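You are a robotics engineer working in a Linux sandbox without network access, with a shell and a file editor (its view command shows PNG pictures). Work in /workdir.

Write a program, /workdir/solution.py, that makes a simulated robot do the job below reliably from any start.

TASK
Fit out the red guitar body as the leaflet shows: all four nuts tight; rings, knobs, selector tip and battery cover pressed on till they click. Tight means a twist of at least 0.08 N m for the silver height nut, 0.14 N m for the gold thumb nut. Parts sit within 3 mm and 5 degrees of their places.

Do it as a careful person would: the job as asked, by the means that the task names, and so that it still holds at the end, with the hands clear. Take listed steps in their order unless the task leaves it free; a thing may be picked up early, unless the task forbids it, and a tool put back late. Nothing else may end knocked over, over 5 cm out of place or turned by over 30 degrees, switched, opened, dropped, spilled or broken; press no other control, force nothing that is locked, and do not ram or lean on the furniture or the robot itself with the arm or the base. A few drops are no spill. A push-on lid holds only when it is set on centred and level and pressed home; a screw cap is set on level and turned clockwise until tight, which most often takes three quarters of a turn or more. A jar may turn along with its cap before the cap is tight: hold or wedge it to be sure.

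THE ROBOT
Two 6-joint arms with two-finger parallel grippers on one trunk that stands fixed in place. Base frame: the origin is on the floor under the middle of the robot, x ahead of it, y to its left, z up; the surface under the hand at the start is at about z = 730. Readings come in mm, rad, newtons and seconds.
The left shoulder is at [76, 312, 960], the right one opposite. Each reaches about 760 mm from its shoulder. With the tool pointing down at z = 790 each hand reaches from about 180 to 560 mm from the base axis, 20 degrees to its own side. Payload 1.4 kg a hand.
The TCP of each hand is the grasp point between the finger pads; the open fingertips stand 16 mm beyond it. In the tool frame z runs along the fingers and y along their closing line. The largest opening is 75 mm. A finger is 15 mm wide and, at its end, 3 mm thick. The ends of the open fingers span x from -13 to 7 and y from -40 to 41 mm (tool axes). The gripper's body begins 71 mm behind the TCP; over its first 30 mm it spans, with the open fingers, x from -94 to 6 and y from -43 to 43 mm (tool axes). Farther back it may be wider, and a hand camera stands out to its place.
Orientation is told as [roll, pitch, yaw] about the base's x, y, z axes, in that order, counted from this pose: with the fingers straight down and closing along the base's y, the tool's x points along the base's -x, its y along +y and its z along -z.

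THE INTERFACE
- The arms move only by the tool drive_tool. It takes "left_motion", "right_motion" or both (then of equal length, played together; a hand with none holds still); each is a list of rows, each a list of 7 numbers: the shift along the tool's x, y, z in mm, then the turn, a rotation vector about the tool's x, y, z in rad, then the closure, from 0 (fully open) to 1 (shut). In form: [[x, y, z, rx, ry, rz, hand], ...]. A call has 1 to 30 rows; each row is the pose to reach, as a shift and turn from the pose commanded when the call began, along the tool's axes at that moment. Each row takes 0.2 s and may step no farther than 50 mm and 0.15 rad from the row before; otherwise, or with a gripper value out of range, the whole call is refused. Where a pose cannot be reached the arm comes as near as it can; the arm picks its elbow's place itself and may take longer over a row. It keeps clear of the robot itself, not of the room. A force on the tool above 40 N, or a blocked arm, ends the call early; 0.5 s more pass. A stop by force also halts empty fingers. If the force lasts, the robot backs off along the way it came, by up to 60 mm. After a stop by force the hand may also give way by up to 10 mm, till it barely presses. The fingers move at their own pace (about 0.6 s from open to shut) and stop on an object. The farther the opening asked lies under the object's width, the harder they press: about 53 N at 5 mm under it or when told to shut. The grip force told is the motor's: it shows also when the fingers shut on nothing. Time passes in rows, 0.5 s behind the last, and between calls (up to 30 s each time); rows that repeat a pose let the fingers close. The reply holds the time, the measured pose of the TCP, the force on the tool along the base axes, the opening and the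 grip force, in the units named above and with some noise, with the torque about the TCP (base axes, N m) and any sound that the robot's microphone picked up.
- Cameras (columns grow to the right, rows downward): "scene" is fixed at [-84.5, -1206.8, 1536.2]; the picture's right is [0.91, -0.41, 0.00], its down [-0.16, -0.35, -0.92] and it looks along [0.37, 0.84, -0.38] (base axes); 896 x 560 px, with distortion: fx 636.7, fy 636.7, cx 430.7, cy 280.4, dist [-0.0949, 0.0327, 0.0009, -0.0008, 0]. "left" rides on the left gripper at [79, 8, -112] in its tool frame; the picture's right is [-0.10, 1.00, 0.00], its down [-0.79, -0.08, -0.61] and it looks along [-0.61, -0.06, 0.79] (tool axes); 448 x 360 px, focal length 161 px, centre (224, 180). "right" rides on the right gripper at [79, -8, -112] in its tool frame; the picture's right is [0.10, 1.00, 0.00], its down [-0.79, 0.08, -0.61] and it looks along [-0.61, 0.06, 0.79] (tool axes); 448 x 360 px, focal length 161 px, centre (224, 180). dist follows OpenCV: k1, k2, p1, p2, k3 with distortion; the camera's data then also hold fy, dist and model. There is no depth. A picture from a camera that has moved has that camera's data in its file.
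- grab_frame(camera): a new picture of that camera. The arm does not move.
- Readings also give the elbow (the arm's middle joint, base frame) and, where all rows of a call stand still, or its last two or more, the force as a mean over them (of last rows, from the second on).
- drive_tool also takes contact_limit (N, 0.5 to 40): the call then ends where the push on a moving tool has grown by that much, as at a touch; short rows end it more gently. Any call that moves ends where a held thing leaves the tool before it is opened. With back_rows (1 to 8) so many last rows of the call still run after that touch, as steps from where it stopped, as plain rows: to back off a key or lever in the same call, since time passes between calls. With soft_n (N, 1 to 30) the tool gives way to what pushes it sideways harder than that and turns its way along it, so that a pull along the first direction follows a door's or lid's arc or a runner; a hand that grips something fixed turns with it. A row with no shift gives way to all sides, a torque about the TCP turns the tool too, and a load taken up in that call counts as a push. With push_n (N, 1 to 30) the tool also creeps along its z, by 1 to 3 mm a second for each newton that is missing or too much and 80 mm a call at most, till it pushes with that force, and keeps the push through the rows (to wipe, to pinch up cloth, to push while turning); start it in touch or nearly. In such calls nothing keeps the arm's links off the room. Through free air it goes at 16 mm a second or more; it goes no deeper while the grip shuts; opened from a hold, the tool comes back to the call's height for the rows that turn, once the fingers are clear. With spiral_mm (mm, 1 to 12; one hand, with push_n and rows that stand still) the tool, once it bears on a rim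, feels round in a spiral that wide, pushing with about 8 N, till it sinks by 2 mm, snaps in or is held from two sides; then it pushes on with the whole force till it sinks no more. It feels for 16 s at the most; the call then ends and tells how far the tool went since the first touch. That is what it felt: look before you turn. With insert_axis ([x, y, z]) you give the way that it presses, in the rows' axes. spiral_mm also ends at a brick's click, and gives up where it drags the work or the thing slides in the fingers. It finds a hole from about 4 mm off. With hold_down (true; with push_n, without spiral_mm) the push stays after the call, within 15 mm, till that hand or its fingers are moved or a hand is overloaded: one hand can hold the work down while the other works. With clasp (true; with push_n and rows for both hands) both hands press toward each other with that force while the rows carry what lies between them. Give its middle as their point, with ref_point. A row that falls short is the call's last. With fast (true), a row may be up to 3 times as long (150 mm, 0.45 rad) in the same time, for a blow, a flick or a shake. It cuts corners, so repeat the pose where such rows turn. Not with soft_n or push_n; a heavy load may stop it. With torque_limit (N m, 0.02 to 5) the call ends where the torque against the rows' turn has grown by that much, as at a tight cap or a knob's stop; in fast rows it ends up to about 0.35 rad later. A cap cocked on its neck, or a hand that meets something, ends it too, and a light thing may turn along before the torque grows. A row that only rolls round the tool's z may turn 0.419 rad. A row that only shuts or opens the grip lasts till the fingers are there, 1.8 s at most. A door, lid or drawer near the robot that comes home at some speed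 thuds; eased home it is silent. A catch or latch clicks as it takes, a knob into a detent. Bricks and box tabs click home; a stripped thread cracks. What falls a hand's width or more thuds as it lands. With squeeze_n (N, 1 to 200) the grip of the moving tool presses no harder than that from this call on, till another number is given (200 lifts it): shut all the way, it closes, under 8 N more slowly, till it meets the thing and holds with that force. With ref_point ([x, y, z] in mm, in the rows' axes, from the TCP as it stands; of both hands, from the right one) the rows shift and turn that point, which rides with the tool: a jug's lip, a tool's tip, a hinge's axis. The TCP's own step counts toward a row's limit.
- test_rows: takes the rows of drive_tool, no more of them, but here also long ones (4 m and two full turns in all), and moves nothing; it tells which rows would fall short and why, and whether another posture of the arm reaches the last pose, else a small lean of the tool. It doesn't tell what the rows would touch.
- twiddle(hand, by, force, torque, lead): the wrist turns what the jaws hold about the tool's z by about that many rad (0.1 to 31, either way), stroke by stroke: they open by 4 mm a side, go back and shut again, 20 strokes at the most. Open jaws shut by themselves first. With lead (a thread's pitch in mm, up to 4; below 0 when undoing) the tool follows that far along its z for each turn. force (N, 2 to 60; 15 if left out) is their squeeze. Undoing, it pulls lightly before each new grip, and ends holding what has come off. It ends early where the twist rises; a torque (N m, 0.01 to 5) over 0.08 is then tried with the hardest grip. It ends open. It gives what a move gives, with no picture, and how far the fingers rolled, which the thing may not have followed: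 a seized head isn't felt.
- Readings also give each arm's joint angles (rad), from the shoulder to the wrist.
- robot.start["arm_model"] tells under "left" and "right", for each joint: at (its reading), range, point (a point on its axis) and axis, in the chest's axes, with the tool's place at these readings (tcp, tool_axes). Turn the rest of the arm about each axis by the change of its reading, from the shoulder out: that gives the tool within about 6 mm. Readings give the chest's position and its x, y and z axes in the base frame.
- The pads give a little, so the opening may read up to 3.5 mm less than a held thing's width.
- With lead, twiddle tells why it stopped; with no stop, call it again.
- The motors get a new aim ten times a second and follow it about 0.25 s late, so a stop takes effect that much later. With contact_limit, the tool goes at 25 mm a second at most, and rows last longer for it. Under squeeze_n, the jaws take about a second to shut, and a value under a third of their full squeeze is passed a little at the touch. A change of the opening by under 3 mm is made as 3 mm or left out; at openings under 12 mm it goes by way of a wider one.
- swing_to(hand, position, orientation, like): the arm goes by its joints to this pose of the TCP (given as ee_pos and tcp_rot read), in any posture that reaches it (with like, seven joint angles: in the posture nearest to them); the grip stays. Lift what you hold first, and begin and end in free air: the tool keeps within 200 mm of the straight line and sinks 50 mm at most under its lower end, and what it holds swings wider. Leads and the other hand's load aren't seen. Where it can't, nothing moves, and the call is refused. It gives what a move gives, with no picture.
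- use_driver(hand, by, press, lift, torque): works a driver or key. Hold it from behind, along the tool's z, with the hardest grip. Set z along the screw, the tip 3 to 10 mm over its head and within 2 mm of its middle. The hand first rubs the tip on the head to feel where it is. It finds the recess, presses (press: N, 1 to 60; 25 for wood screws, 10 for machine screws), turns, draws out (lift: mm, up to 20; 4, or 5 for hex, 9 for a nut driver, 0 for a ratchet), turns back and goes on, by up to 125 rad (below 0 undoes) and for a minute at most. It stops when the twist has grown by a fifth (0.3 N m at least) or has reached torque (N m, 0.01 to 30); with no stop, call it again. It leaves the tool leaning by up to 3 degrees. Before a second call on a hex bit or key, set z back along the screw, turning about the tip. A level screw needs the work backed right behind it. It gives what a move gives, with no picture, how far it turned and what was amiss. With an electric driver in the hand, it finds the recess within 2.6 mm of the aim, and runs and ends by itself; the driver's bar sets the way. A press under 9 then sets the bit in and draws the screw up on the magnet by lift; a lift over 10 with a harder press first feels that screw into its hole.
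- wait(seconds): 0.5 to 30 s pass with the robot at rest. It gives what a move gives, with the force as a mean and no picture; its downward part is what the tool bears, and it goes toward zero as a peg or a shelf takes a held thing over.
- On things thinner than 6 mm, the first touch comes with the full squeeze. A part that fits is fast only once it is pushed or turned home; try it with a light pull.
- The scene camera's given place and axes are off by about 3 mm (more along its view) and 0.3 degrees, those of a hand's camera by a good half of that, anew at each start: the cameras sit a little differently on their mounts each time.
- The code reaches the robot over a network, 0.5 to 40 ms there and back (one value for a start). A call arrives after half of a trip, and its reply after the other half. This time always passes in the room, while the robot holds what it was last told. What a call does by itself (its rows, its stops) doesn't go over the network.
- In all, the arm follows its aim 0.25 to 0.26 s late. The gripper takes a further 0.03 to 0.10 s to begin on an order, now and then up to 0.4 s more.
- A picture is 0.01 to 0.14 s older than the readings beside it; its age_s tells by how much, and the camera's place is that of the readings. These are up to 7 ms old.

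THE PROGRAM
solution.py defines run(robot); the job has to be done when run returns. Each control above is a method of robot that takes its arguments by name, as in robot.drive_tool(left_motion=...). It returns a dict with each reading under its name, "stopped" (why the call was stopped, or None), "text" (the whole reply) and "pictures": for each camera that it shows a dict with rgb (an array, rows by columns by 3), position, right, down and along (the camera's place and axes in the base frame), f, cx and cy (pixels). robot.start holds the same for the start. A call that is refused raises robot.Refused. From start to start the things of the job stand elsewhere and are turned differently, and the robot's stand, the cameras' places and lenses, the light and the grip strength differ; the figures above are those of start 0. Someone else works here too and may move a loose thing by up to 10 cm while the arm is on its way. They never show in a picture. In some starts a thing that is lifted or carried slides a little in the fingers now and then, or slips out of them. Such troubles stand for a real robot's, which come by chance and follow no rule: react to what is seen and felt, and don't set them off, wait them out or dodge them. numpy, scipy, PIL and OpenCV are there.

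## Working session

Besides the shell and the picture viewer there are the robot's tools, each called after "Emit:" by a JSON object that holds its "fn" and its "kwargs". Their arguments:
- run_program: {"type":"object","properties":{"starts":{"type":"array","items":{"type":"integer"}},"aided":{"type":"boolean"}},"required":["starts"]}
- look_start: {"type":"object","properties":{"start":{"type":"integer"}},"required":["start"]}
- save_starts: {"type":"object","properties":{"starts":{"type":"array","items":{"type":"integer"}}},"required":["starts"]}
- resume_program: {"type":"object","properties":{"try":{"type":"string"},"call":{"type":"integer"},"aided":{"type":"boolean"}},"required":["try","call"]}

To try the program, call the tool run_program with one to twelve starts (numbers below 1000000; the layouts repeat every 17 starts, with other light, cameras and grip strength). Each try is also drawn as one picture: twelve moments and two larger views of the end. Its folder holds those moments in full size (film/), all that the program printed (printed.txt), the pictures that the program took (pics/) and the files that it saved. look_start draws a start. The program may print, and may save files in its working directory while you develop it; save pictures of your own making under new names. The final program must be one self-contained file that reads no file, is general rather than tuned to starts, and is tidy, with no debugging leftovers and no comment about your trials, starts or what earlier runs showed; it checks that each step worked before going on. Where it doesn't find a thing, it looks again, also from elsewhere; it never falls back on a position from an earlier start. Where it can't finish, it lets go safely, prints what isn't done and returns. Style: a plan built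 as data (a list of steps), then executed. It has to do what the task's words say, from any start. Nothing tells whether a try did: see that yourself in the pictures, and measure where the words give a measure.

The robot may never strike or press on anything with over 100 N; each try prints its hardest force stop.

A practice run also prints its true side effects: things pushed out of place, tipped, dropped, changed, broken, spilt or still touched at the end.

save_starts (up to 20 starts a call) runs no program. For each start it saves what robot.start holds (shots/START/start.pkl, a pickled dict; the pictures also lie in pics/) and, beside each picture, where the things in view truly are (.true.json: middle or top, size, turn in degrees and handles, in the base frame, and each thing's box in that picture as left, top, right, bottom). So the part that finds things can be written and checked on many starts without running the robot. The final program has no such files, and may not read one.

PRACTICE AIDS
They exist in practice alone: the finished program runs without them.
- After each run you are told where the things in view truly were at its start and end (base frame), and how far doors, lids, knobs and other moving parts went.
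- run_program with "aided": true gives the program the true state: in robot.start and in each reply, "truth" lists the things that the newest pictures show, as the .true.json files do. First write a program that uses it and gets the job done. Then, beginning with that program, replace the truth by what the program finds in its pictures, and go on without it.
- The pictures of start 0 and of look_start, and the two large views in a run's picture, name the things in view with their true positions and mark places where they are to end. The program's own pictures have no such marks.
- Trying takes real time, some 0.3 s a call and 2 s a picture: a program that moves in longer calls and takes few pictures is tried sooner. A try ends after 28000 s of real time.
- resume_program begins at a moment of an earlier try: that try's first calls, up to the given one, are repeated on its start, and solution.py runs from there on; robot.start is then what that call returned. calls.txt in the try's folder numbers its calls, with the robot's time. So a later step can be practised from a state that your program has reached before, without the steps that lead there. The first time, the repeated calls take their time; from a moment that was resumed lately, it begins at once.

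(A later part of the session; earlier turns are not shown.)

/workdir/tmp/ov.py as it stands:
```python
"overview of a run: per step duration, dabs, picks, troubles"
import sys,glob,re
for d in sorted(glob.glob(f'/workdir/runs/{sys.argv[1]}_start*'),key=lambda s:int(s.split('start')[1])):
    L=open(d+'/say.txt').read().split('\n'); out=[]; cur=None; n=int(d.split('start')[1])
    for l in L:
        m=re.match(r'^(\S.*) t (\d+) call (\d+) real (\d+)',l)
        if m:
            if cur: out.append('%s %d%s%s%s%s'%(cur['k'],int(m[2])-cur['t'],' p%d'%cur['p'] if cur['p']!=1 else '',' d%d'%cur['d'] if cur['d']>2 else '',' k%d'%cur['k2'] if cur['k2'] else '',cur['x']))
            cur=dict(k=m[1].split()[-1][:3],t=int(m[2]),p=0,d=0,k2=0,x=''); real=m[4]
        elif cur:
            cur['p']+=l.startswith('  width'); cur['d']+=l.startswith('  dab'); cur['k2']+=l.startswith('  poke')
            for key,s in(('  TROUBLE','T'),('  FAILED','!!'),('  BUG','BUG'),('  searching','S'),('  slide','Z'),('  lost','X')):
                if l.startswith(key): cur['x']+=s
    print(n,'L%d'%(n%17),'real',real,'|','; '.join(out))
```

```bash
cd /workdir && cat exp/rec.py exp/full.py exp/late.py build.py && cat tmp/replay.py && python3 tmp/ov.py 028 | cut -c1-260
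```

```text
import pickle, time, traceback, collections
LOG = collections.deque(maxlen=40); SEEN = {}; OUT = []
np.set_printoptions(suppress=True, precision=1, linewidth=200)
class TimeUp(BaseException): pass
def record(entry):
    if not OUT: OUT.append(open('log.pkl', 'wb'))
    LOG.append(entry); pickle.dump(entry, OUT[0])
class Rec:
    "records every call"
    def __init__(s, robot):
        s.r, s.start, s.Refused, s.n, s.truth, s.t = robot, robot.start, robot.Refused, 0, robot.start.get('truth'), 0
        record(dict(call='start', start=robot.start))
    def __getattr__(s, name):
        def call(**kw):
            if time.time() - T0 > CAP: raise TimeUp
            rep = getattr(s.r, name)(**kw); s.n += 1; s.t = rep.get('t', s.t)
            if rep.get('truth'): s.truth = rep['truth']
            keep = dict(rep)
            if name == 'grab_frame':
                for t in rep.get('truth') or []: SEEN[(t['name'], tuple(np.round(np.array(t['centre']) / 8)))] = t
            else: keep.pop('truth', None)
            if keep.get('pictures'): keep['pictures'] = {c: {**p, 'rgb': cv2.imencode('.png', np.ascontiguousarray(p['rgb']), [cv2.IMWRITE_PNG_COMPRESSION, 1])[1]} for c, p in keep['pictures'].items()}
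            record(dict(n=s.n, call=name, args=kw, reply=keep))
            return rep
        return call
def note(**kw):
    if kw.get('tag') == 'text':
        if 'heard' in kw['text']: say('    ' + kw['text'][kw['text'].index('heard'):][:60])
    else: record(dict(call='note', **kw))
def dump(robot, hands):
    record(dict(call='geo', geo={h.side: {k: v for k, v in h.geometry.__dict__.items() if k != 'chain'} for h in hands})); OUT[0].flush()
CAP = 3600; T0 = time.time(); real_run = run; BENCH = []
_init = Bench.__init__
def _new(self, robot): _init(self, robot); BENCH.append(self)
Bench.__init__ = _new
NAMES = {'black guitar pickup': BLACK_PICKUP, 'silver guitar pickup': SILVER_PICKUP, 'silver guitar bridge': BRIDGE, 'gold tailpiece': TAILPIECE, 'silver control plate': PLATE, 'pickup selector': SELECTOR, 'blue preamp battery': BATTERY, 'cream pickup ring': RING, 'silver height nut': HEIGHT_NUT, 'gold thumb nut': THUMB_NUT, 'black control knob': KNOB, 'orange selector tip': TIP, 'black battery cover': COVER}
def say(text): open('say.txt', 'a').write(text + '\n'); note(tag='say', text=text)
def extra(text): return ' | '.join(l for l in text.split('\n') if not l.startswith(('left_', 'right_', 'chest', 'head', 't:', 'left joints', 'right joints', 'truth')))[:300]
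def reading(hand):
    r = hand.reply; s = hand.side
    return 'z %.1f F %s w %.1f' % (hand.pose[2, 3], r[s + '_ft_force'], hand.width)
def _true(hand, part):
    b = hand.geometry.body; B = frame([1.35, .9, 0]) @ inv(frame([467 + 50 * round((b[0, 3] - 467) / 50), 42 + 50 * round((b[1, 3] - 42) / 50), 778], rot(-np.pi / 2 * Z)))
    ts = [(apply(B, t['centre']), t) for t in hand.robot.truth or [] if NAMES.get(t['name']) is part.kind]
    return min(ts, key=lambda a: np.linalg.norm(a[0] - part.place)) if ts else (None, None)
def against_truth(hand, part):
    p, t = _true(hand, part)
    return '' if t is None else 'err %s trueT %s' % (part.place - p, t.get('tilt'))
def truth_only(hand, part):
    if not hand.robot.start.get('truth'): return ''
    p, t = _true(hand, part)
    return '' if t is None else 'true %s yaw %s T %s' % (p, t['yaw'], t.get('tilt'))
def known_parts(bench):
    seen = SEEN; dump(None, bench.hands)
    h = bench.hands[0]; keep = h.robot.truth; h.robot.truth = list(seen.values()); out = []
    for p in bench.parts:
        q, t = _true(h, p)
        if t is not None and np.linalg.norm(q - p.place) > 8: out.append('%s off %.0f' % (p.kind.name, np.linalg.norm(q - p.place)))
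    h.robot.truth = keep
    return 'body %s known %d %s' % (h.geometry.body[:2, 3], len(bench.parts), out)
def run(robot):
    robot = Rec(robot)
    try: real_run(robot)
    except Exception: say(traceback.format_exc()); print('CRASH')
    except TimeUp: say('TIME UP'); print('TIME UP')
    say('end t %.0f call %d real %.0f cpu %.0f' % (robot.t, robot.n, time.time() - T0, time.process_time()))
    dump(robot, BENCH[0].hands)
def last_stroke():
    e = [e for e in LOG if e['call'] == 'drive_tool'][-1]; r = e['reply']; side = 'left' if 'left_motion' in e['args'] else 'right'
    return 'Tz %s F %s' % (r[side + '_wrist_torque'][2], r[side + '_ft_force'])
def last_stop():
    for e in list(LOG)[::-1][:14]:
        if e['call'] == 'drive_tool' and (e['reply']['stopped'] or 'out of reach' in e['reply']['text']): return extra(e['reply']['text'])
    return ''
FAILED, BUGS = [], []
_do_step = do_step
def do_step(bench, step):
    robot = bench.hands[0].robot
    say(f"{step.kind.name} t {robot.t:.0f} call {robot.n} real {time.time() - T0:.0f} cpu {time.process_time():.0f}"); dump(robot, bench.hands)
    if step.on in FAILED: return
    try: return _do_step(bench, step)
    except Trouble as error: say(f'  FAILED {error}'); print('FAILED', step.kind.name)
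    except Exception:
        say('  BUG ' + traceback.format_exc()[-700:]); print('BUG', step.kind.name); BUGS.append(1)
        if len(BUGS) > 1: raise
        with contextlib.suppress(Trouble): bench.recover()
    FAILED.append(step.kind)
CAP = 1900
del PLAN[:6]
import glob,sys
def source(extra=()):
    return ''.join(open(f).read() for f in sorted(glob.glob('/workdir/dev/[0-9][0-9]_*.py'))+list(extra))
if __name__=='__main__':
    open('/workdir/solution.py','w').write(source(sys.argv[1:]))
"replay(run, stop_call, hook): run that try's own solution.py on its logged replies"
import pickle,cv2,numpy as np,os,sys
class Stop(BaseException): pass
class Fake:
    class Refused(Exception): pass
    def __init__(s,d,stop): s.start=d['start']; s.calls=[e for e in d['log'] if e['call']!='note']; s.i=0; s.stop=stop; s.warn=0
    def __getattr__(s,name):
        def call(**kw):
            if s.i>=s.stop: raise Stop
            e=s.calls[s.i]; s.i+=1
            assert e['call']==name,(e['n'],e['call'],name)
            for k,v in kw.items():
                if k.endswith('motion') and (np.shape(v)!=np.shape(e['args'][k]) or np.abs(np.subtract(v,e['args'][k])).max()>0.2) and s.warn<3: s.warn+=1; print('differs',e['n'])
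            r=dict(e['reply'])
            if r.get('pictures'): r['pictures']={c:{**p,'rgb':cv2.imdecode(p['rgb'],1)} for c,p in r['pictures'].items()}
            return r
        return call
def replay(run,stop,hook=None,source=None):
    from rl import readlog; d=readlog(f'/workdir/runs/{run}'); g={'__name__':'sol'}; import types; m=types.ModuleType('sol'); sys.modules['sol']=m; g=m.__dict__
    exec(compile(source or open(f'/workdir/runs/{run}/solution.py').read(),'sol','exec'),g)
    g['say']=lambda t:None; g['note']=lambda **k:None; g['record']=lambda e:g['LOG'].append(e); g['dump']=lambda *a:None
    os.makedirs('/tmp/rp',exist_ok=True); os.chdir('/tmp/rp'); fake=Fake(d,stop); g['FAKE']=fake
    if hook: hook(g)
    try: g['run'](fake)
    except Stop: pass
    os.chdir('/workdir'); return g
85 L0 real 1177 | pic 78; pic 98; rin 103; rin 265 p0TTTTT!!; bat 116 p2; sel 55; pla 68; cov 387 p3 d11 k3T; tip 93 p2; kno 67; kno 112 k1
86 L1 real 1680 | pic 82; pic 84; rin 195 p2; rin 149 p2; bat 134 p2; sel 95; pla 65; cov 458 d15; tip 97 p2; kno 63; kno 1083TSSSSTSTSSTSSSSST!!
87 L2 real 1614 | pic 72; pic 91; rin 135 p2; rin 154 k3; bat 115 p2; sel 110 d3; pla 1001 p6 d11 k14TTTT; cov 230 p2 d3 k3; tip 98 p2; kno 257 p2 d14; kno 70
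88 L3 real 1211 | pic 94; pic 131 p2; rin 129 p2; rin 145 p2; bat 124 p2; sel 70; pla 404 p0TTTSTT!!; cov 135 p2; tip 174 p3; kno 0 p0; kno 7 p0
90 L5 real 1901 | pic 71; pic 128 p2; rin 389 p3 d9T; rin 81; bat 122 p2; sel 77; pla 68; cov 1175 p5 d50TTT; tip 158 p3; kno 52; kno 191 d9
91 L6 real 1645 | pic 119 p2; pic 91; rin 347 p2 k3T; rin 87; bat 75; sel 782 p2TTSTTST!!; pla 217 p2 k2; cov 316 d8 k3; tip 0 p0; kno 61; kno 67
95 L10 real 1337 | pic 108; pic 128 p2; rin 159 p2; rin 158 p2; bat 55; sel 53; pla 157 p2 k1; cov 590 p3 d26 k3T; tip 101 p2; kno 91 p2; kno 65
97 L12 real 1386 | pic 61; pic 128 p2; rin 159 p2; rin 73; bat 93; sel 85 k1; pla 757 p7TTTTT!!; cov 139 p2; tip 104 p2; kno 0 p0; kno 6 p0
99 L14 real 1852 | pic 71; pic 120; rin 1140 p3 d49TT; rin 116 p2; bat 140 p2T; sel 62; pla 63; cov 517 d21; tip 108 p2; kno 90; kno 187 d7
101 L16 real 1197 | pic 75; pic 121 p2; rin 151 p2; rin 116 p2; bat 66; sel 93 p2; pla 194 k3; cov 255 d11; tip 164 p3; kno 60; kno 98 d4
109 L7 real 1629 | pic 275 p2TS; pic 252 d8; rin 422 p2 d9T; rin 363 k3TTS; bat 132 p2; sel 67; pla 118 p2; cov 211 p2 d3 k3; tip 103 p2; kno 64; kno 258 p2ZT
111 L9 real 1250 | pic 62; pic 74; rin 130 p2; rin 74; bat 232 p2 d7; sel 91 p2T; pla 121 p2; cov 318 p2 d18; tip 113 p2; kno 100 d3; kno 101
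```

```bash
cd /workdir && ls *.py tmp | tr '\n' ' '; cat label4.py; cat net.py; cat pack.py; cat tmp/lib.py; ls -la data | head -70; df -h /workdir | tail -1
```

```text
build.py label.py label2.py label3.py label4.py lib.py net.py off.py pack.py rl.py solution.py tools.py truthlist.py vl.py  tmp: a.png ag.py an.py b.png bias.py bias2.py c.png cal.pkl cal.py coll.pkl coll2.pkl collF.pkl dims.pkl dims.py dims2.py dyn.pkl dyn.py dyn2.py e1.py e2.py e3.py e4.py e5.py ed1.py ed2.py ed3.py err.py fin.py finger.py finger2.py gfit.pkl gfit.py grip.py k.py kfit.py label.log leaf.py mask_left.png mask_right.png net1.log net2.log net3.log o.png off.py ov.py own.py p1.txt p2.txt pdims.py peck.py peck2.py pgroups.pkl pgroups.py plot.py replay.py s.sh sec.sh side.py stiff.py sub.py t1.py t10.py t2.py t3.py t4.py t5.py t6.py t7.py t8.py t9.py top.py trace.py u1.py u2.py u3.py u4.py u5.py u6.py u7.py u8.py v1.py v2.py v20.py v3.py v4.py vnet.py w1.py w10.py w11.py w12.py w2.pkl w2.py w25.pkl w25.py w3.py w4.py w5.py w6.py w7.py w8.pkl w8.py w8_023.pkl w9.py x1.py x10.py x11.py x12.py x13.py x2.py x3.py x4.py x5.py x6.py x7.py x8.pkl x8.py x9.py "per-pixel labels for every picture of logged aided runs: label4.py RUN... -> data/set_RUN.pkl"
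from label3 import *
SHIFT=frame([1.35,.9,0]); POSES=pickle.load(open('/workdir/data/poses.pkl','rb'))
for k in POSES:
    if k[0]==7 and 'knob' in k[1] and k[6]>80: POSES[k]=POSES[k]@frame(R=rot(np.pi*X))
def true_pose(t,L):
    "pose in the est. frame, and whether the lean's direction is known"
    T=SHIFT@pose_of(t,L); k=canon(POSES,key(L,t))
    if (t['tilt'] or 0)<4 or t['tilt']>176: return T,True
    if POSES.get(k) is not None: return frame(T[:3,3],POSES[k][:3,:3]),True
    return T,False
HOLES=np.zeros((300,400),np.uint8)
for sh in POCKETS.values(): cv2.fillPoly(HOLES,[(sh.edges[:,:2]+[200,150]).round().astype(np.int32)],1)
def render(v,parts,unsure):
    cls=np.zeros(v.size[::-1],np.uint8); up=cls.copy(); depth=np.full(cls.shape,np.inf)
    for kind,T in parts:
        c=cast(v,kind.shape,T)
        if c is None: continue
        box,d,p=c
        for sh,S in [*v.screens[:2],(BODY,np.eye(4)),(SLAB,np.eye(4))]:
            _,e,hit=cast(v,sh,S,box)
            if sh is BODY: e=np.where(HOLES[np.clip(hit[...,1]+150,0,299).astype(int),np.clip(hit[...,0]+200,0,399).astype(int)]>0,np.inf,e)
            d=np.where(e<d-(0 if sh in FINGERS.values() else 1.5),np.inf,d)
        m=d<depth[box]; depth[box][m]=d[m]; cls[box][m]=ORDER.index(kind)+1
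        cls[box][m&(cast(v,*v.screens[2],box)[1]<d)]=255
        z=abs(p[...,2])/kind.top if kind.two_sided else (p[...,2]-kind.bottom)/(kind.top-kind.bottom)
        up[box][m]=(np.clip(z,0,1)*255)[m]
    for kind,T in unsure:
        uv,d=v.project(T[:3,3]); r=np.linalg.norm(kind.corners,axis=1).max()*v.f/d*(1+.5*np.linalg.norm(uv-v.centre)/v.f)
        if d>15 and r<300 and abs(uv).max()<2000: cls[(cv2.circle(np.zeros_like(cls),tuple(uv.astype(int).tolist()),int(r+2),1,-1)>0)&(cls==0)]=255
    return cls,up
def label(run,every=1):
    L=int(run.split('start')[1])%17; d=readlog(run); G=geos(d); out=[]; kept=[]; last={}; width={}; low=0
    pics=[e for e in d['log'] if e['call']=='grab_frame']
    for e in pics[::-1]:
        for name in NAMES:
            ts=[t for t in things(e) if t['name']==name]
            last[name]=(ts+[t for t in last.get(name,[]) if all(np.linalg.norm(np.subtract(t['centre'],u['centre']))>8 for u in ts)])[:COUNT[NAMES[name]]]
    for e in d['log']:
        for side in G:
            if 'reply' in e and side+'_width' in e['reply']: width[side]=e['reply'][side+'_width']
        if e['call']!='grab_frame' or e['args']['camera'] not in G: continue
        side=e['args']['camera']; g=G[side]; pic=picture(e); parts=[]; unsure=[]
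        given=inv(read_pose(d['start'],side))@camera_pose(d['start']['pictures'][side]); q=g.chain.inverse(camera_pose(pic)@inv(given)); T=g.tool(q)
        for name,kind in NAMES.items():
            ts=[t for t in things(e) if t['name']==name]
            last[name]=(ts+[t for t in last[name] if all(np.linalg.norm(np.subtract(t['centre'],u['centre']))>8 for u in ts)])[:COUNT[kind]]
            for i,t in enumerate(last[name]):
                P,known=true_pose(t,L)
                (parts if known and i<len(ts) else unsure).append((kind,P))
        if any(np.linalg.norm(twist_to(T,K)*[1,1,1,80,80,80])<14 for K in kept[-4:]): continue
        v=View(pic,T@g.mount,[(sh,T@l) for sh,l in hand_pieces(width.get(side,75))]); v.tool=T; own=list(v.screens)
        model=[(s,np.eye(4)) for s in (*POCKETS.values(),BOARD_EDGE)]+[(k.shape,P) for k,P in parts if P[2,3]<-15 and P[2,2]>.998]
        v.screens+=[(k.shape,P) for k,P in parts+unsure if P[2,3]>=-15]
        r=fit([v],model,np.eye(4),g.doubt(q,0)+spread(1,.002),(5,3,2)); v.screens=own
        if r.score<.42: low+=1; continue
        v.move(inv(r.pose)); kept.append(T)
        for i,(kind,P) in enumerate(parts):
            if np.linalg.norm(P[:3,3]-v.eye)<220:
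                f=fit([v],kind.shape,P,spread(.5,[.02,.02,.01]),(3,2),screens=[(BODY,np.eye(4))]+[(k.shape,Q) for k,Q in parts if Q is not P and np.linalg.norm(Q[:3,3]-P[:3,3])<60])
                if f.score>.5: parts[i]=(kind,f.pose)
        cls,up=render(v,parts,unsure)
        uv=[v.project(P[:3,3])[0] for kind,P in parts if v.shows(P[None,:3,3],-3)[0]]
        out.append(dict(png=e['reply']['pictures'][side]['rgb'],lab=cv2.imencode('.png',np.dstack([cls,up,up*0]))[1],spots=np.array(uv).reshape(-1,2),parts=[(k.name,P) for k,P in parts],camera=v.pose,tool=v.tool,width=width.get(side,75),f=pic['f'],cx=pic['cx'],cy=pic['cy'],n=e['n']))
    pickle.dump(out[::every],open('data/set_'+run.split('/')[-1]+'.pkl','wb')); print(run[5:],len(out),'low',low,end='; ',flush=True)
if __name__=='__main__':
    for run in sys.argv[1:]: label(run,int(os.environ.get('EVERY',1)))
"a small U-shaped net in numpy, and its training: net.py OUT steps [init] [holdout]"
import os; os.environ['OMP_NUM_THREADS']=os.environ['OPENBLAS_NUM_THREADS']='1'
import numpy as np, cv2, pickle, glob, sys, time, gc
from scipy.linalg.blas import sgemm
cv2.setNumThreads(1)
WIDTHS=(20,32,40,40); NC=14; f4=np.float32
def shapes():
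    a,b,c,d=WIDTHS
    return [(9,12,a),(9,a,a), (1,4*a,b),(9,b,b),(9,b,b), (1,4*b,c),(9,c,c),(9,c,c), (1,4*c,d),(9,d,d), (1,d,c),(1,c,b),(9,b,b),(1,b,a),(9,a,a),(1,a,NC+1)]
def init(rng):
    P=[]
    for i,(k,m,n) in enumerate(shapes()):
        g=.35 if (k==9 and i>0) or i in(10,11,13,15) else 1
        P+=[(rng.standard_normal((k,m,n))*g*(2/(k*m))**.5).astype(f4),np.zeros(n,f4)]
    P[-1][0]=3; return P
def s2d(x):
    N,H,W,C=x.shape; return x.reshape(N,H//2,2,W//2,2,C).transpose(0,1,3,2,4,5).reshape(N,H//2,W//2,4*C)
def d2s(x):
    N,H,W,C=x.shape; return x.reshape(N,H,W,2,2,C//4).transpose(0,1,3,2,4,5).reshape(N,2*H,2*W,C//4)
def pad(x):
    N,H,W,C=x.shape; o=np.zeros((N,H+2,W+2,C),f4); o[:,1:-1,1:-1]=x; return o
class Tape:
    def __init__(s,P): s.P,s.G,s.i=P,[None]*len(P),0
    def conv(s,x,relu=True):
        i=s.i; s.i+=2; W,b=s.P[i:i+2]; N,H,Wd,C=x.shape; n=W.shape[2]
        if len(W)==1:
            xf=x.reshape(-1,C); y=(xf@W[0]).reshape(N,H,Wd,n); y+=b
        else:
            xf=pad(x).reshape(-1,C); o=np.zeros((len(xf),n),f4); m=Wd+3; M=len(xf)-2*m; offs=[r*(Wd+2)+c for r in range(3) for c in range(3)]
            for k,off in enumerate(offs): sgemm(1.,W[k].T,xf[off:off+M].T,1.,o[m:m+M].T,overwrite_c=1)
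            y=o.reshape(N,H+2,Wd+2,n)[:,1:-1,1:-1]+b
        if relu: np.maximum(y,0,out=y)
        def back(g):
            if relu: g=g*(y>0)
            gf=g.reshape(-1,n); s.G[i+1]=np.ones(len(gf),f4)@gf
            if len(W)==1: s.G[i]=(xf.T@gf)[None]; return (gf@W[0].T).reshape(x.shape)
            gp=pad(g).reshape(-1,n)[m:m+M]; s.G[i]=np.stack([xf[off:off+M].T@gp for off in offs])
            if i==0: return None
            dx=np.zeros_like(xf)
            for k,off in enumerate(offs): sgemm(1.,W[k].T,gp.T,1.,dx[off:off+M].T,trans_a=1,overwrite_c=1)
            return dx.reshape(N,H+2,Wd+2,C)[:,1:-1,1:-1]
        return y,back
    def run(s,x):
        backs=[]; skips=[]; sg={}
        def res(x):
            y,b=s.conv(x); backs.append(lambda g:g+b(g)); return x+y
        for level,n in enumerate((1,2,2,1)):
            x,b=s.conv(s2d(x)); backs.append((lambda g,b=b,level=level:d2s(b(g))+sg[level-1]) if level else b)
            for _ in range(n): x=res(x)
            skips.append(x)
        for level,n in ((2,0),(1,1),(0,1)):
            y,b=s.conv(x,False); N,H,W,C=y.shape
            x=(skips[level].reshape(N,H,2,W,2,C)+y[:,:,None,:,None]).reshape(N,2*H,2*W,C)
            def up(g,b=b,level=level,sh=(N,H,2,W,2,C)):
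                sg[level]=g; g=g.reshape(sh); return b(g[:,:,0,:,0]+g[:,:,0,:,1]+g[:,:,1,:,0]+g[:,:,1,:,1])
            backs.append(up)
            for _ in range(n): x=res(x)
        y,b=s.conv(x,False); backs.append(b); s.backs=backs; return y
    def backward(s,g):
        for b in s.backs[::-1]: g=b(g)
        s.backs=None; return s.G
def prep(rgb): return np.sqrt(rgb.astype(f4)/255)*4-2.4
def predict(P,rgb):
    T=Tape(P); y=T.run(prep(cv2.copyMakeBorder(rgb,0,-rgb.shape[0]%16,0,0,cv2.BORDER_REPLICATE))[None])[0,:rgb.shape[0]//2]; T.backs=None
    e=np.exp(y[...,:NC]-y[...,:NC].max(-1,keepdims=True)); return e/e.sum(-1,keepdims=True),y[...,NC]
def load(files):
    D=[]
    for f in files:
        for s in pickle.load(open(f,'rb')): D.append(dict(png=cv2.imencode('.jpg',cv2.imdecode(s['png'],1),[cv2.IMWRITE_JPEG_QUALITY,97,cv2.IMWRITE_JPEG_SAMPLING_FACTOR,cv2.IMWRITE_JPEG_SAMPLING_FACTOR_444])[1],lab=s['lab'],spots=s['spots'],hard=[],w=s.get('weight',1.)))
    return D
S=80
def crops(rng,s,n):
    im=cv2.imdecode(s['png'],1); lab=cv2.imdecode(s['lab'],1); out=[]
    for _ in range(n):
        u=rng.random()
        c=s['hard'][rng.integers(len(s['hard']))]+rng.normal(0,8,2) if u<.2 and len(s['hard']) else s['spots'][rng.integers(len(s['spots']))]+rng.normal(0,14,2) if u<.8 and len(s['spots']) else rng.random(2)*[448,360]
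        a=rng.uniform(0,2*np.pi) if rng.random()<.5 else rng.normal(0,.3); k=np.exp(rng.uniform(-.35,.3)); A=k*np.array([[np.cos(a),-np.sin(a)],[np.sin(a),np.cos(a)]])@(np.eye(2)+rng.normal(0,.05,(2,2)))*[rng.choice([-1,1]),1]
        t=c-A@np.array([(S-1)/2]*2)
        x=cv2.warpAffine(im,np.c_[A,t],(S,S),flags=cv2.INTER_CUBIC|cv2.WARP_INVERSE_MAP,borderMode=cv2.BORDER_REPLICATE).astype(f4)/255
        y=cv2.warpAffine(lab,np.c_[2*A,t+A@[.5,.5]],(S//2,S//2),flags=cv2.INTER_NEAREST|cv2.WARP_INVERSE_MAP,borderValue=(255,0,0))
        if rng.random()<.4: x=cv2.GaussianBlur(x,(0,0),rng.uniform(.4,1.1))
        elif rng.random()<.3: x=x+rng.uniform(0,1)*(x-cv2.GaussianBlur(x,(0,0),1))
        g=x.mean(-1,keepdims=True); x=np.clip(g+(x-g)*f4(np.exp(rng.normal(0,.12))),0,1)**f4(np.exp(rng.normal(0,.12)))*np.exp(rng.normal(0,.17)+rng.normal(0,.05,3)).astype(f4)
        x=x+rng.standard_normal(x.shape,f4)*f4(rng.uniform(0,.015))
        out.append((prep(np.clip(x,0,1)*255),y))
    return out
def score(P,D,mine=False):
    I=np.zeros(NC); U=np.zeros(NC)
    for s in D:
        p,h=predict(P,cv2.imdecode(s['png'],1)); lab=cv2.imdecode(s['lab'],1)[::2,::2,0]; c=p.argmax(-1); ok=lab<255
        gc.collect(0)
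        I+=np.bincount(lab[ok&(c==lab)],minlength=NC); U+=np.bincount(lab[ok],minlength=NC)+np.bincount(c[ok&(c!=lab)],minlength=NC)
        if mine: s['hard']=np.argwhere(cv2.erode((ok&(c!=lab)).astype(np.uint8),np.ones((2,2))))[:,::-1]*2.
    return (I/np.maximum(U,1)).round(2)
if __name__=='__main__':
    out,steps=sys.argv[1],int(sys.argv[2]); rng=np.random.default_rng(); files=sorted(glob.glob('data/set_*'))
    P=pickle.load(open(sys.argv[3],'rb')) if len(sys.argv)>3 and sys.argv[3]!='-' else init(rng); held=sys.argv[4].split(',') if len(sys.argv)>4 else []
    V=load([f for f in files if any(h in f for h in held)]); D=load([f for f in files if not any(h in f for h in held)]); w=np.array([s['w'] for s in D]); w/=w.sum()
    M=[0*p for p in P]; Q=[0*p for p in P]; t0=time.time(); run=0; pool=[]; peak=float(os.environ.get('LR',2.5e-3))
    for it in range(1,steps+1):
        if len(pool)<200:
            for i in rng.choice(len(D),40,p=w): pool+=crops(rng,D[i],6)
            pool=[pool[i] for i in rng.permutation(len(pool))]
        B,pool=pool[:16],pool[16:]; x=np.stack([b[0] for b in B]); lab=np.stack([b[1] for b in B]); c=lab[...,0]; ok=c<255; fg=ok&(c>0)
        T=Tape(P); y=T.run(x); z=y[...,:NC]; e=np.exp(z-z.max(-1,keepdims=True)); p=e/(e@np.ones(NC,f4))[...,None]
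        hot=np.eye(256,NC,dtype=f4)[c]; wt=(ok+fg*.5).astype(f4)/c.size; g=np.empty_like(y); g[...,:NC]=(p-hot)*wt[...,None]
        d=y[...,NC]-lab[...,1]/f4(255); g[...,NC]=np.clip(d*8,-1,1)*fg*(1/c.size)
        run=.995*run+.005*float((-np.log((p*hot).sum(-1)+1e-6)*wt).sum()); G=T.backward(g)
        n=sum(float((a*a).sum()) for a in G)**.5; k=f4(min(1,.5/n)); lr=peak*min(it/500,1)*(.01+.99*.5*(1+np.cos(np.pi*it/steps)))
        for a,m,q,gr in zip(P,M,Q,G):
            gr=gr*k; m*=.9; m+=.1*gr; q*=.99; q+=.01*gr*gr; a*=f4(1-lr*.02); a-=f4(lr*(1-.99**it)**.5/(1-.9**it))*m/(np.sqrt(q)+1e-8)
        if it%50==0: gc.collect()
        if it%5000==0 or it in(100,1000,steps):
            if it>=5000: score(P,[D[i] for i in rng.permutation(len(D))[:600]],True)
            print(it,'%.0fs loss %.4f up %.3f'%(time.time()-t0,run,np.abs(d[fg]).mean()),score(P,V[::2]) if V else '',flush=True); pickle.dump(P,open(out,'wb'))
"pack.py NET.pkl -> dev/95_weights.py"
import pickle,sys,numpy as np,zlib,base64,textwrap
P=pickle.load(open(sys.argv[1],'rb')); out=b''
for W,b in zip(P[::2],P[1::2]):
    scale=(np.abs(W).max((0,1))/63+1e-6).astype('<f2')
    out+=scale.tobytes()+b.astype('<f2').tobytes()+np.clip((W/scale.astype(np.float32)).round(),-127,127).astype(np.int8).tobytes()
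t=base64.b85encode(zlib.compress(out,9)).decode()
open('/workdir/dev/95_weights.py','w').write('\n\n# For each layer of the net: scales and biases (float16), then weights (int8); packed.\nNET_WEIGHTS = """\n'+'\n'.join(t[i:i+120] for i in range(0,len(t),120))+'\n"""\n')
print(len(t))
total 739208
drwxr-xr-x  2 agent agent     4096 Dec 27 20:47 .
drwxr-xr-x 12 agent agent     4096 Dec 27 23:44 ..
-rw-r--r--  1 agent agent 13850160 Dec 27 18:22 009_start0.pkl
-rw-r--r--  1 agent agent 11142610 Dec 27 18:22 010_start1.pkl
-rw-r--r--  1 agent agent  3101310 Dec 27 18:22 010_start10.pkl
-rw-r--r--  1 agent agent 10924396 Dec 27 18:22 010_start2.pkl
-rw-r--r--  1 agent agent  2928806 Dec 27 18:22 010_start3.pkl
-rw-r--r--  1 agent agent 14161824 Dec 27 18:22 010_start5.pkl
-rw-r--r--  1 agent agent  9885290 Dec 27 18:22 010_start6.pkl
-rw-r--r--  1 agent agent 14276045 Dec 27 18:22 010_start7.pkl
-rw-r--r--  1 agent agent  3072509 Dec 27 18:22 010_start8.pkl
-rw-r--r--  1 agent agent 14437423 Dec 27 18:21 017_start19.pkl
-rw-r--r--  1 agent agent 14822560 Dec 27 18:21 017_start20.pkl
-rw-r--r--  1 agent agent 13804654 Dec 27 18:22 017_start21.pkl
-rw-r--r--  1 agent agent 14767436 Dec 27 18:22 017_start25.pkl
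-rw-r--r--  1 agent agent 13369003 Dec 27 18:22 017_start26.pkl
-rw-r--r--  1 agent agent 14489615 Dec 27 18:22 017_start27.pkl
-rw-r--r--  1 agent agent 15833607 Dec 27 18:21 017_start28.pkl
-rw-r--r--  1 agent agent 14735355 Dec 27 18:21 017_start29.pkl
-rw-r--r--  1 agent agent 15845653 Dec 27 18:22 017_start30.pkl
-rw-r--r--  1 agent agent 13890578 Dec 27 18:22 017_start31.pkl
-rw-r--r--  1 agent agent 14036287 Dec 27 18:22 017_start32.pkl
-rw-r--r--  1 agent agent 13529568 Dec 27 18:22 017_start33.pkl
-rw-r--r--  1 agent agent   395642 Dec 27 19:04 net1.pkl
-rw-r--r--  1 agent agent   395642 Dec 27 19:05 net1_30k.pkl
-rw-r--r--  1 agent agent   395642 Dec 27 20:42 net2.pkl
-rw-r--r--  1 agent agent   395642 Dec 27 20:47 net2_75k.pkl
-rw-r--r--  1 agent agent   395642 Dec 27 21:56 net3.pkl
-rw-r--r--  1 agent agent    58760 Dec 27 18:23 poses.pkl
-rw-r--r--  1 agent agent 15172611 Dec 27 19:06 set_009_start0.pkl
-rw-r--r--  1 agent agent 12507975 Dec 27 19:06 set_010_start1.pkl
-rw-r--r--  1 agent agent  3732402 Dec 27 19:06 set_010_start10.pkl
-rw-r--r--  1 agent agent 12597431 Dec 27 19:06 set_010_start2.pkl
-rw-r--r--  1 agent agent  3535169 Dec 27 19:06 set_010_start3.pkl
-rw-r--r--  1 agent agent 15332517 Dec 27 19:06 set_010_start5.pkl
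-rw-r--r--  1 agent agent 11173929 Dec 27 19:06 set_010_start6.pkl
-rw-r--r--  1 agent agent 15373375 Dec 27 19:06 set_010_start7.pkl
-rw-r--r--  1 agent agent  3703057 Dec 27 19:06 set_010_start8.pkl
-rw-r--r--  1 agent agent 15847651 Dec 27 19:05 set_017_start19.pkl
-rw-r--r--  1 agent agent 16274538 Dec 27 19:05 set_017_start20.pkl
-rw-r--r--  1 agent agent 15213539 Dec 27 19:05 set_017_start21.pkl
-rw-r--r--  1 agent agent 17202529 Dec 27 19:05 set_017_start25.pkl
-rw-r--r--  1 agent agent 14666700 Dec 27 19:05 set_017_start26.pkl
-rw-r--r--  1 agent agent 15887142 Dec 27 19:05 set_017_start27.pkl
-rw-r--r--  1 agent agent 16979539 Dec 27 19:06 set_017_start28.pkl
-rw-r--r--  1 agent agent 16169837 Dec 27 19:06 set_017_start29.pkl
-rw-r--r--  1 agent agent 17287555 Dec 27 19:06 set_017_start30.pkl
-rw-r--r--  1 agent agent 15244785 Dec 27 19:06 set_017_start31.pkl
-rw-r--r--  1 agent agent 15404656 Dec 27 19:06 set_017_start32.pkl
-rw-r--r--  1 agent agent 14878472 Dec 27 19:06 set_017_start33.pkl
-rw-r--r--  1 agent agent 12051392 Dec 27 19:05 set_018_start43.pkl
-rw-r--r--  1 agent agent 25230434 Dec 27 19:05 set_018_start46.pkl
-rw-r--r--  1 agent agent 17936688 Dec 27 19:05 set_018_start48.pkl
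-rw-r--r--  1 agent agent 20447872 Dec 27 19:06 set_018_start49.pkl
-rw-r--r--  1 agent agent 15223080 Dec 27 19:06 set_018_start50.pkl
-rw-r--r--  1 agent agent 76367388 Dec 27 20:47 set_021_start51.pkl
-rw-r--r--  1 agent agent 46429305 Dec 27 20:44 set_021_start63.pkl
/dev/vda        252G  6.9G   75G   9% /cat: tmp/lib.py: No such file or directory
```

```bash
cd /workdir && cat rl.py lib.py label3.py | cut -c1-250; ls runs | tr '\n' ' '; cat tmp/net3.log; cat dev/30_fit.py
```

```text
"read run logs"
from lib import *
def readlog(path):
    f=open(path+'/log.pkl','rb'); D=pickle.load(f)
    if 'log' in D: return D
    D['log']=[]
    while True:
        try: e=pickle.load(f)
        except (EOFError,pickle.UnpicklingError): return D
        if e['call']=='geo': D['geo']=e['geo']; D.setdefault('geos',[]).append((len(D['log']),e['geo']))
        else: D['log'].append(e)
def picture(e):
    p=dict(next(iter(e['reply']['pictures'].values()))); p['rgb']=cv2.imdecode(p['rgb'],1); return p
def geos(d):
    G={}
    for side,old in d['geo'].items():
        g=Geometry(d['start'],side); g.__dict__.update(old); G[side]=g
    return G
def pose_at(G,e,side): return G[side].tool(G[side].chain.inverse(read_pose(e['reply'],side)))
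import build,pickle,inspect,time,glob,sys
exec(compile(build.source(),'<lib>','exec'))
from tools import montage
from scipy.spatial import cKDTree
np.set_printoptions(suppress=True,precision=2,linewidth=200)
def campose(pic): return frame(pic['position'],rot(rotvec(np.c_[pic['right'],pic['down'],pic['along']])))
def defaults(f): return {k:v.default for k,v in inspect.signature(f).parameters.items() if isinstance(v.default,float)}
def aspieces(p): return [(p,np.eye(4))] if isinstance(p,Shape) else p
def refine(make,params,groups,its=4,sd=2.,reach=2,verbose=True,fixed=()):
    "groups: dicts views,pose,cov,prior,screens,arg"
    P=dict(params); keys=[k for k in P if k not in fixed]
    for it in range(its):
        A=np.eye(len(keys))/sd**2; b=np.array([(params[k]-P[k]) for k in keys])/sd**2; sc=[]; cache={}
        for g in groups:
            arg=g.get('arg',())
            if arg not in cache:
                base=aspieces(make(*arg,**P)); pts=lambda pc:np.vstack([apply(T,s.edges[:,:3]) for s,T in pc]); p0=pts(base); D=[]
                for k in keys:
                    p1=pts(aspieces(make(*arg,**{**P,k:P[k]+.01}))); d=(p1[cKDTree(p1).query(p0)[1]]-p0)/.01; d[np.linalg.norm(d,axis=1)>6]=0; D.append(d)
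                cache[arg]=(base,cKDTree(p0),np.stack(D,-1))
            base,tree,D=cache[arg]
            r=fit(g['views'],base,g['pose'],g['cov'],(3,2),g['prior'],g.get('screens',())); g['pose']=r.pose; g['score']=r.score; sc.append(r.score)
            ev=[e for e in (edge_evidence(v,base,r.pose,reach,g.get('screens',())) for v in g['views']) if e is not None]
            if not ev or r.score<g.get('least',.15): continue
            pt,sl,w,off,st=(np.concatenate(x) for x in zip(*ev))
            J=np.einsum('ni,nik->nk',sl[:,:3]@r.pose[:3,:3],D[tree.query(apply(inv(r.pose),pt))[1]])
            m=st*np.exp(-.5*(off/(.5*reach))**2); sh=m/(m.sum(1,keepdims=True)+.1); W=w*sh.sum(1); y=w*(sh*off).sum(1)
            S=np.linalg.inv(g['cov']); App=sl.T@(sl*W[:,None])+S; Apk=sl.T@(J*W[:,None]); bp=sl.T@y+S@twist_to(r.pose,g['prior'])
            K=np.linalg.solve(App,Apk); A+=J.T@(J*W[:,None])-Apk.T@K; b+=J.T@y-K.T@bp
        d=np.linalg.solve(A,b)
        for k,x in zip(keys,d): P[k]+=float(x)
    if verbose: print('score %.3f'%np.mean(sc),', '.join('%s=%.1f'%(k,P[k]) for k in keys),'| last step %.2f'%np.abs(d).max())
    return P
def draw(view,pieces,T,im=None,s=3,col=(0,255,0),screens=()):
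    if im is None: im=cv2.resize(view.rgb[...,::-1],None,fx=s,fy=s,interpolation=cv2.INTER_CUBIC)
    for sh,L in aspieces(pieces):
        e=sh.seen_from(apply(inv(T@L),view.eye)); p=apply(T@L,e[:,:3]); p=p[view.shows(p,2,screens)]
        for u in (view.project(p)[0]+.5)*s-.5: cv2.circle(im,(int(u[0]*16),int(u[1]*16)),10,col,-1,cv2.LINE_AA,4)
    return im
def cut(im,view,p,r,s=3,out=None):
    u=(view.project(np.array(p,float))[0]+.5)*s
    o=cv2.getRectSubPix(im,(int(2*r*s),)*2,(float(u[0]),float(u[1])))[::-1,::-1].copy()
    return cv2.resize(o,(out,out),interpolation=cv2.INTER_AREA) if out else o
say=note=lambda *a,**k:None
extra=reading=lambda *a:''
"per-pixel labels -> data/set_RUN.pkl"
from label2 import *
ORDER=[TAILPIECE,HEIGHT_NUT,BRIDGE,THUMB_NUT,SILVER_PICKUP,BLACK_PICKUP,RING,BATTERY,SELECTOR,PLATE,COVER,TIP,KNOB]
COUNT={k:2 if k in (HEIGHT_NUT,THUMB_NUT,RING,KNOB) else 1 for k in ORDER}
SLAB=Shape().prism(BOARD,-48,-36,weight=0)
def cast(v,shape,T,box=None):
    "depth and local point of the first hit for the pixels of a box"
    uv,d=v.project(apply(T,shape.corners()))
    if box is None:
        if d.max()<15: return None
        lo=np.clip(np.floor(uv.min(0)),0,v.size).astype(int); hi=np.clip(np.ceil(uv.max(0))+1,0,v.size).astype(int)
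        if (hi<=lo).any() or d.min()<2: return None
        box=(slice(lo[1],hi[1]),slice(lo[0],hi[0]))
    yy,xx=np.mgrid[box]; B=inv(T); r=v.rays(np.stack([xx,yy],-1))@B[:3,:3].T; e=apply(B,v.eye); best=np.full(xx.shape,np.inf)
    for s in shape.solids:
        a=s.planes[:,:3]@e+s.planes[:,3]; b=r@s.planes[:,:3].T; t=-a/np.where(abs(b)<1e-9,1e-9,b)
        en=np.where(b<0,t,0).max(-1); le=np.where(b>=0,t,1e9).min(-1); best=np.where((le>en)&(en>5),np.minimum(best,en),best)
    return box,best,e+r*np.where(np.isfinite(best),best,0)[...,None]
def render(v,parts,unsure):
    cls=np.zeros(v.size[::-1],np.uint8); up=cls.copy(); depth=np.full(cls.shape,np.inf)
    for kind,T in parts:
        c=cast(v,kind.shape,T)
        if c is None: continue
        box,d,p=c
        for sh,S in [*v.screens[:2],(BODY,np.eye(4)),(SLAB,np.eye(4))]:
            d=np.where(cast(v,sh,S,box)[1]<d-(0 if sh in FINGERS.values() else 4),np.inf,d)
        m=d<depth[box]; depth[box][m]=d[m]; cls[box][m]=ORDER.index(kind)+1
        cls[box][m&(cast(v,*v.screens[2],box)[1]<d)]=255
        z=abs(p[...,2])/kind.top if kind.two_sided else (p[...,2]-kind.bottom)/(kind.top-kind.bottom)
        up[box][m]=(np.clip(z,0,1)*255)[m]
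    for kind,T in unsure:
        uv,d=v.project(apply(T,kind.corners))
        if d.min()>15:
            m=cv2.dilate(cv2.fillConvexPoly(np.zeros_like(cls),cv2.convexHull(uv.astype(np.int32)),1),np.ones((7,7),np.uint8))>0; cls[m&(cls==0)]=255
    return cls,up
if __name__=='__main__':
    poses=pickle.load(open('data/poses.pkl','rb'))
    for k in poses:
        if k[0]==7 and 'knob' in k[1] and k[6]>80: poses[k]=poses[k]@frame(R=rot(np.pi*X))
    for f in sys.argv[1:]:
        d=pickle.load(open(f,'rb')); L=d['L']; out=[]; mine=[k for k in poses if k[0]==L]
        ever={canon(poses,key(L,t)) for s in d['shots'] for t in s['things']}
        for s in d['shots']:
            if s['score']<.42: continue
            v=view_of(s); now={canon(poses,key(L,t)) for t in s['things']}; parts=[]; unsure=[]
            for name,kind in NAMES.items():
                a=[k for k in now if k[1]==name]; b=[k for k in mine if k[1]==name]; c=[k for k in ever if k[1]==name]
                sure=a if len(a)>=COUNT[kind] else b if len(b)<=COUNT[kind] else a
                parts+=[(kind,poses[k]) for k in sure]
                if len(sure)<COUNT[kind]: unsure+=[(kind,poses[k]) for k in b if k not in sure]
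            cls,up=render(v,parts,unsure)
            uv=[v.project(T[:3,3])[0] for kind,T in parts if v.shows(T[None,:3,3],-3)[0]]
            out.append(dict(png=s['pic']['rgb'],lab=cv2.imencode('.png',np.dstack([cls,up,up*0]))[1],spots=np.array(uv).reshape(-1,2),parts=[(k.name,T) for k,T in parts],camera=s['camera'],tool=s['tool'],width=s['width'],f=s['pic']['f'],cx=s['pic']['
        pickle.dump(out,open(f.replace('data/','data/set_'),'wb')); print(f,len(out),end='; ',flush=True)
002_start1 003_start9 004_start4 004_start9 005_start9 006_start9 007_start16 007_start4 007_start9 008_start7 008_start8 009_start0 009_start2 010_start1 010_start10 010_start2 010_start3 010_start5 010_start6 010_start7 010_start8 011_start16 011_start9 012_start16 012_start9 013_start16 013_start4 014_start0 014_start16 014_start4 015_start16 015_start4 015_start9 016_start9 017_start19 017_start20 017_start21 017_start25 017_start26 017_start27 017_start28 017_start29 017_start30 017_start31 017_start32 017_start33 018_start43 018_start46 018_start48 018_start49 018_start50 019_start10 019_start9 020_start9 021_start51 021_start63 022_start7 023_start64 023_start71 023_start75 024_start10 024_start9 025_start92 025_start94 026_start75 026_start92 026_start94 027_start92 028_start101 028_start109 028_start111 028_start85 028_start86 028_start87 028_start88 028_start90 028_start91 028_start95 028_start97 028_start99 100 8s loss 0.0528 up 0.097 [0.99 0.71 0.51 0.73 0.51 0.69 0.81 0.78 0.87 0.56 0.72 0.   0.69 0.75]
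1000 77s loss 0.1717 up 0.175 [0.98 0.61 0.34 0.52 0.4  0.54 0.69 0.73 0.78 0.46 0.68 0.   0.56 0.52]
5000 422s loss 0.1793 up 0.178 [0.99 0.72 0.5  0.63 0.6  0.64 0.84 0.75 0.78 0.58 0.4  0.   0.61 0.66]
10000 870s loss 0.1737 up 0.115 [0.99 0.66 0.51 0.66 0.52 0.67 0.85 0.77 0.83 0.58 0.57 0.   0.68 0.69]
15000 1318s loss 0.1825 up 0.152 [0.98 0.72 0.54 0.74 0.58 0.68 0.78 0.77 0.84 0.58 0.59 0.   0.69 0.78]
20000 1742s loss 0.1621 up 0.155 [0.99 0.77 0.56 0.71 0.6  0.66 0.78 0.77 0.84 0.7  0.71 0.   0.7  0.67]
25000 2218s loss 0.1483 up 0.125 [0.99 0.8  0.68 0.74 0.7  0.65 0.87 0.8  0.88 0.67 0.76 0.   0.7  0.69]
30000 2715s loss 0.1420 up 0.135 [0.99 0.8  0.68 0.7  0.64 0.71 0.83 0.79 0.87 0.68 0.61 0.   0.71 0.76]
35000 3188s loss 0.1389 up 0.125 [0.99 0.84 0.63 0.68 0.69 0.72 0.77 0.8  0.88 0.73 0.58 0.   0.8  0.76]
40000 3666s loss 0.1259 up 0.100 [0.99 0.87 0.62 0.71 0.75 0.74 0.82 0.8  0.86 0.68 0.73 0.   0.81 0.74]
45000 4139s loss 0.1254 up 0.092 [0.99 0.86 0.65 0.71 0.72 0.76 0.8  0.8  0.87 0.69 0.77 0.   0.79 0.74]

# ---------------------------------------------------------------- fitting shapes to pictures


class View:
    """A hand camera's picture, the camera's pose, and the things that hide parts of it."""

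    def __init__(self, picture, pose, screens=()):
        self.rgb = np.ascontiguousarray(picture["rgb"])
        self.pixels = self.rgb.astype(np.float32)
        self.f = picture["f"]
        self.centre = np.array([picture["cx"], picture["cy"]]) - 0.5
        self.size = np.array(self.rgb.shape[1::-1])
        self.pose, self.screens, self.tensors = pose, list(screens), {}

    @property
    def eye(self):
        return self.pose[:3, 3]

    def labels(self):
        return recognise(self.rgb)

    def slopes(self, blur):
        """The structure tensor of the colours (xx, xy, yy), smoothed over so many pixels."""
        if blur not in self.tensors:
            dx, dy = (cv2.Sobel(self.pixels, -1, i, 1 - i, scale=0.125) for i in (1, 0))
            tensor = np.dstack([(dx * dx).sum(2), (dx * dy).sum(2), (dy * dy).sum(2)])
            size = np.sqrt(tensor[..., :1] + tensor[..., 2:])
            ridge = (size / (cv2.dilate(size, np.ones((3, 3), np.uint8))[..., None] + 1e-3)) ** 2
            self.tensors[blur] = cv2.GaussianBlur(tensor * (ridge / (size + 12)) ** 2, (0, 0), blur)
        return self.tensors[blur]

    def move(self, change):
        """Correct the camera's pose, and with it that of the hand."""
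        self.pose, self.tool = change @ self.pose, change @ self.tool
        self.screens = [(shape, change @ T) for shape, T in self.screens]

    def project(self, points):
        local = (points - self.eye) @ self.pose[:3, :3]
        depth = np.maximum(local[..., 2], 1.0)
        return local[..., :2] / depth[..., None] * self.f + self.centre, depth

    def rays(self, uv):
        xy = (np.asarray(uv, float) - self.centre) / self.f
        return unit(np.concatenate([xy, np.ones_like(xy[..., :1])], -1) @ self.pose[:3, :3].T)

    def shows(self, points, margin=2, screens=(), owners=None):
        """Which points are in the picture and not behind a screen, other than the shape that they belong to."""
        uv, depth = self.project(points)
        ok = (depth > 20) & (uv > margin).all(1) & (uv < self.size - 1 - margin).all(1)
        for shape, T in [*self.screens, *screens]:
            ask, back = ok & np.not_equal(owners, shape), inv(T)
            if ask.any():
                ok[ask] = ~shape.blocks(apply(back, points[ask]), apply(back, self.eye))
        return ok


def sample(image, uv, how=cv2.INTER_LINEAR):
    uv = uv.astype(np.float32)
    return cv2.remap(image, uv[..., 0], uv[..., 1], how, borderMode=cv2.BORDER_REPLICATE)


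def edge_evidence(view, pieces, T, reach, screens=()):
    """Look across each visible model edge for colour steps.

    pieces are (shape, pose in the model's frame). Gives the edge points, the derivative of
    their offset (px) by the model's twist, their weights, and the offsets and strengths
    of the three best steps at each.
    """
    rows, owners = [], []
    for shape, local in pieces:
        pose = T @ local
        e = shape.seen_from(apply(inv(pose), view.eye))
        rows.append(np.c_[apply(pose, e[:, :3]), e[:, 3:6] @ pose[:3, :3].T, e[:, 13:]])
        owners += [shape] * len(e)
    e = np.vstack(rows)
    e = e[view.shows(e[:, :3], 2, screens, np.array(owners, object))]
    if len(e) < 3:
        return None
    points = e[:, :3]
    uv, depth = view.project(points)
    along = view.project(points + 0.1 * e[:, 3:6])[0] - uv
    weight = e[:, 6] * np.minimum(np.linalg.norm(along, axis=1) * 10, 1.5)
    along = unit(along)
    normal = np.c_[-along[:, 1], along[:, 0]]
    steps = np.arange(-reach - 1.5, reach + 1.6, 0.5)
    line = uv[:, None] + steps[:, None] * normal[:, None]
    profile = sum(sample(view.pixels, line + s * along[:, None], cv2.INTER_CUBIC)
                  for s in (-0.8, 0, 0.8)) / 3
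    change = profile[:, 3:] - profile[:, :-3]
    steps = (steps[3:] + steps[:-3]) / 2
    size = np.where(e[:, 7:] > 0, np.maximum(change[..., 0], 0) * 1.5, np.linalg.norm(change, axis=2))
    before, middle, after = size[:, :-2], size[:, 1:-1], size[:, 2:]
    peak = np.where((middle > before) & (middle >= after), middle, 0)
    offset = steps[1:-1] + 0.25 * np.clip((after - before) / (2 * middle - before - after + 1e-3), -1, 1)
    near_best = cv2.dilate(size, np.ones((1, 11), np.uint8))[:, 1:-1]
    strength = peak ** 2 / (peak ** 2 + 18 ** 2) * np.minimum(1.6 * peak / (near_best + 1e-3), 1) ** 2
    best = np.argsort(-strength * np.exp(-0.5 * (offset / reach) ** 2), 1)[:, :3]
    pull = np.c_[normal * view.f, -((uv - view.centre) * normal).sum(1)] / depth[:, None]
    pull = pull @ view.pose[:3, :3].T
    slope = np.c_[pull, cross(points - T[:3, 3], pull)]
    return points, slope, weight, np.take_along_axis(offset, best, 1), np.take_along_axis(strength, best, 1)


@dataclass
class Fit:
    pose: np.ndarray
    information: np.ndarray  # what the pictures alone tell of the pose
    score: float = 0.0  # the share of the visible edges that were found
    amount: float = 0.0  # how much edge was visible


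def fit(views, pieces, start, cov, reaches=(5, 3, 2), prior=None, screens=()):
    """Move a model from its start pose until its edges lie on those of the pictures."""
    if isinstance(pieces, Shape):
        pieces = [(pieces, np.eye(4))]
    prior = start if prior is None else prior
    stiffness = np.linalg.inv(cov)
    result = Fit(start, np.zeros((6, 6)))
    for reach in reaches:
        found = [edge_evidence(view, pieces, result.pose, reach, screens) for view in views]
        found = [f for f in found if f is not None]
        if not found:
            break
        _, slope, weight, offset, strength = (np.concatenate(part) for part in zip(*found))
        home, step = twist_to(result.pose, prior), np.zeros(6)
        for sigma in np.geomspace(0.55 * reach, max(0.2 * reach, 0.6), 6):
            match = strength * np.exp(-0.5 * ((offset - (slope @ step)[:, None]) / sigma) ** 2)
            share = match / (match.sum(1, keepdims=True) + 0.1)
            trust = weight / max(sigma, 0.8) ** 2
            information = slope.T @ (slope * (trust * share.sum(1))[:, None])
            wish = slope.T @ (trust * (share * offset).sum(1))
            step = np.linalg.solve(information + stiffness, wish + stiffness @ home)
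        match = strength * np.exp(-0.5 * ((offset - (slope @ step)[:, None]) / 0.7) ** 2)
        result = Fit(nudge(result.pose, step), information, weight @ match.max(1) / weight.sum(), weight.sum())
    return result
```

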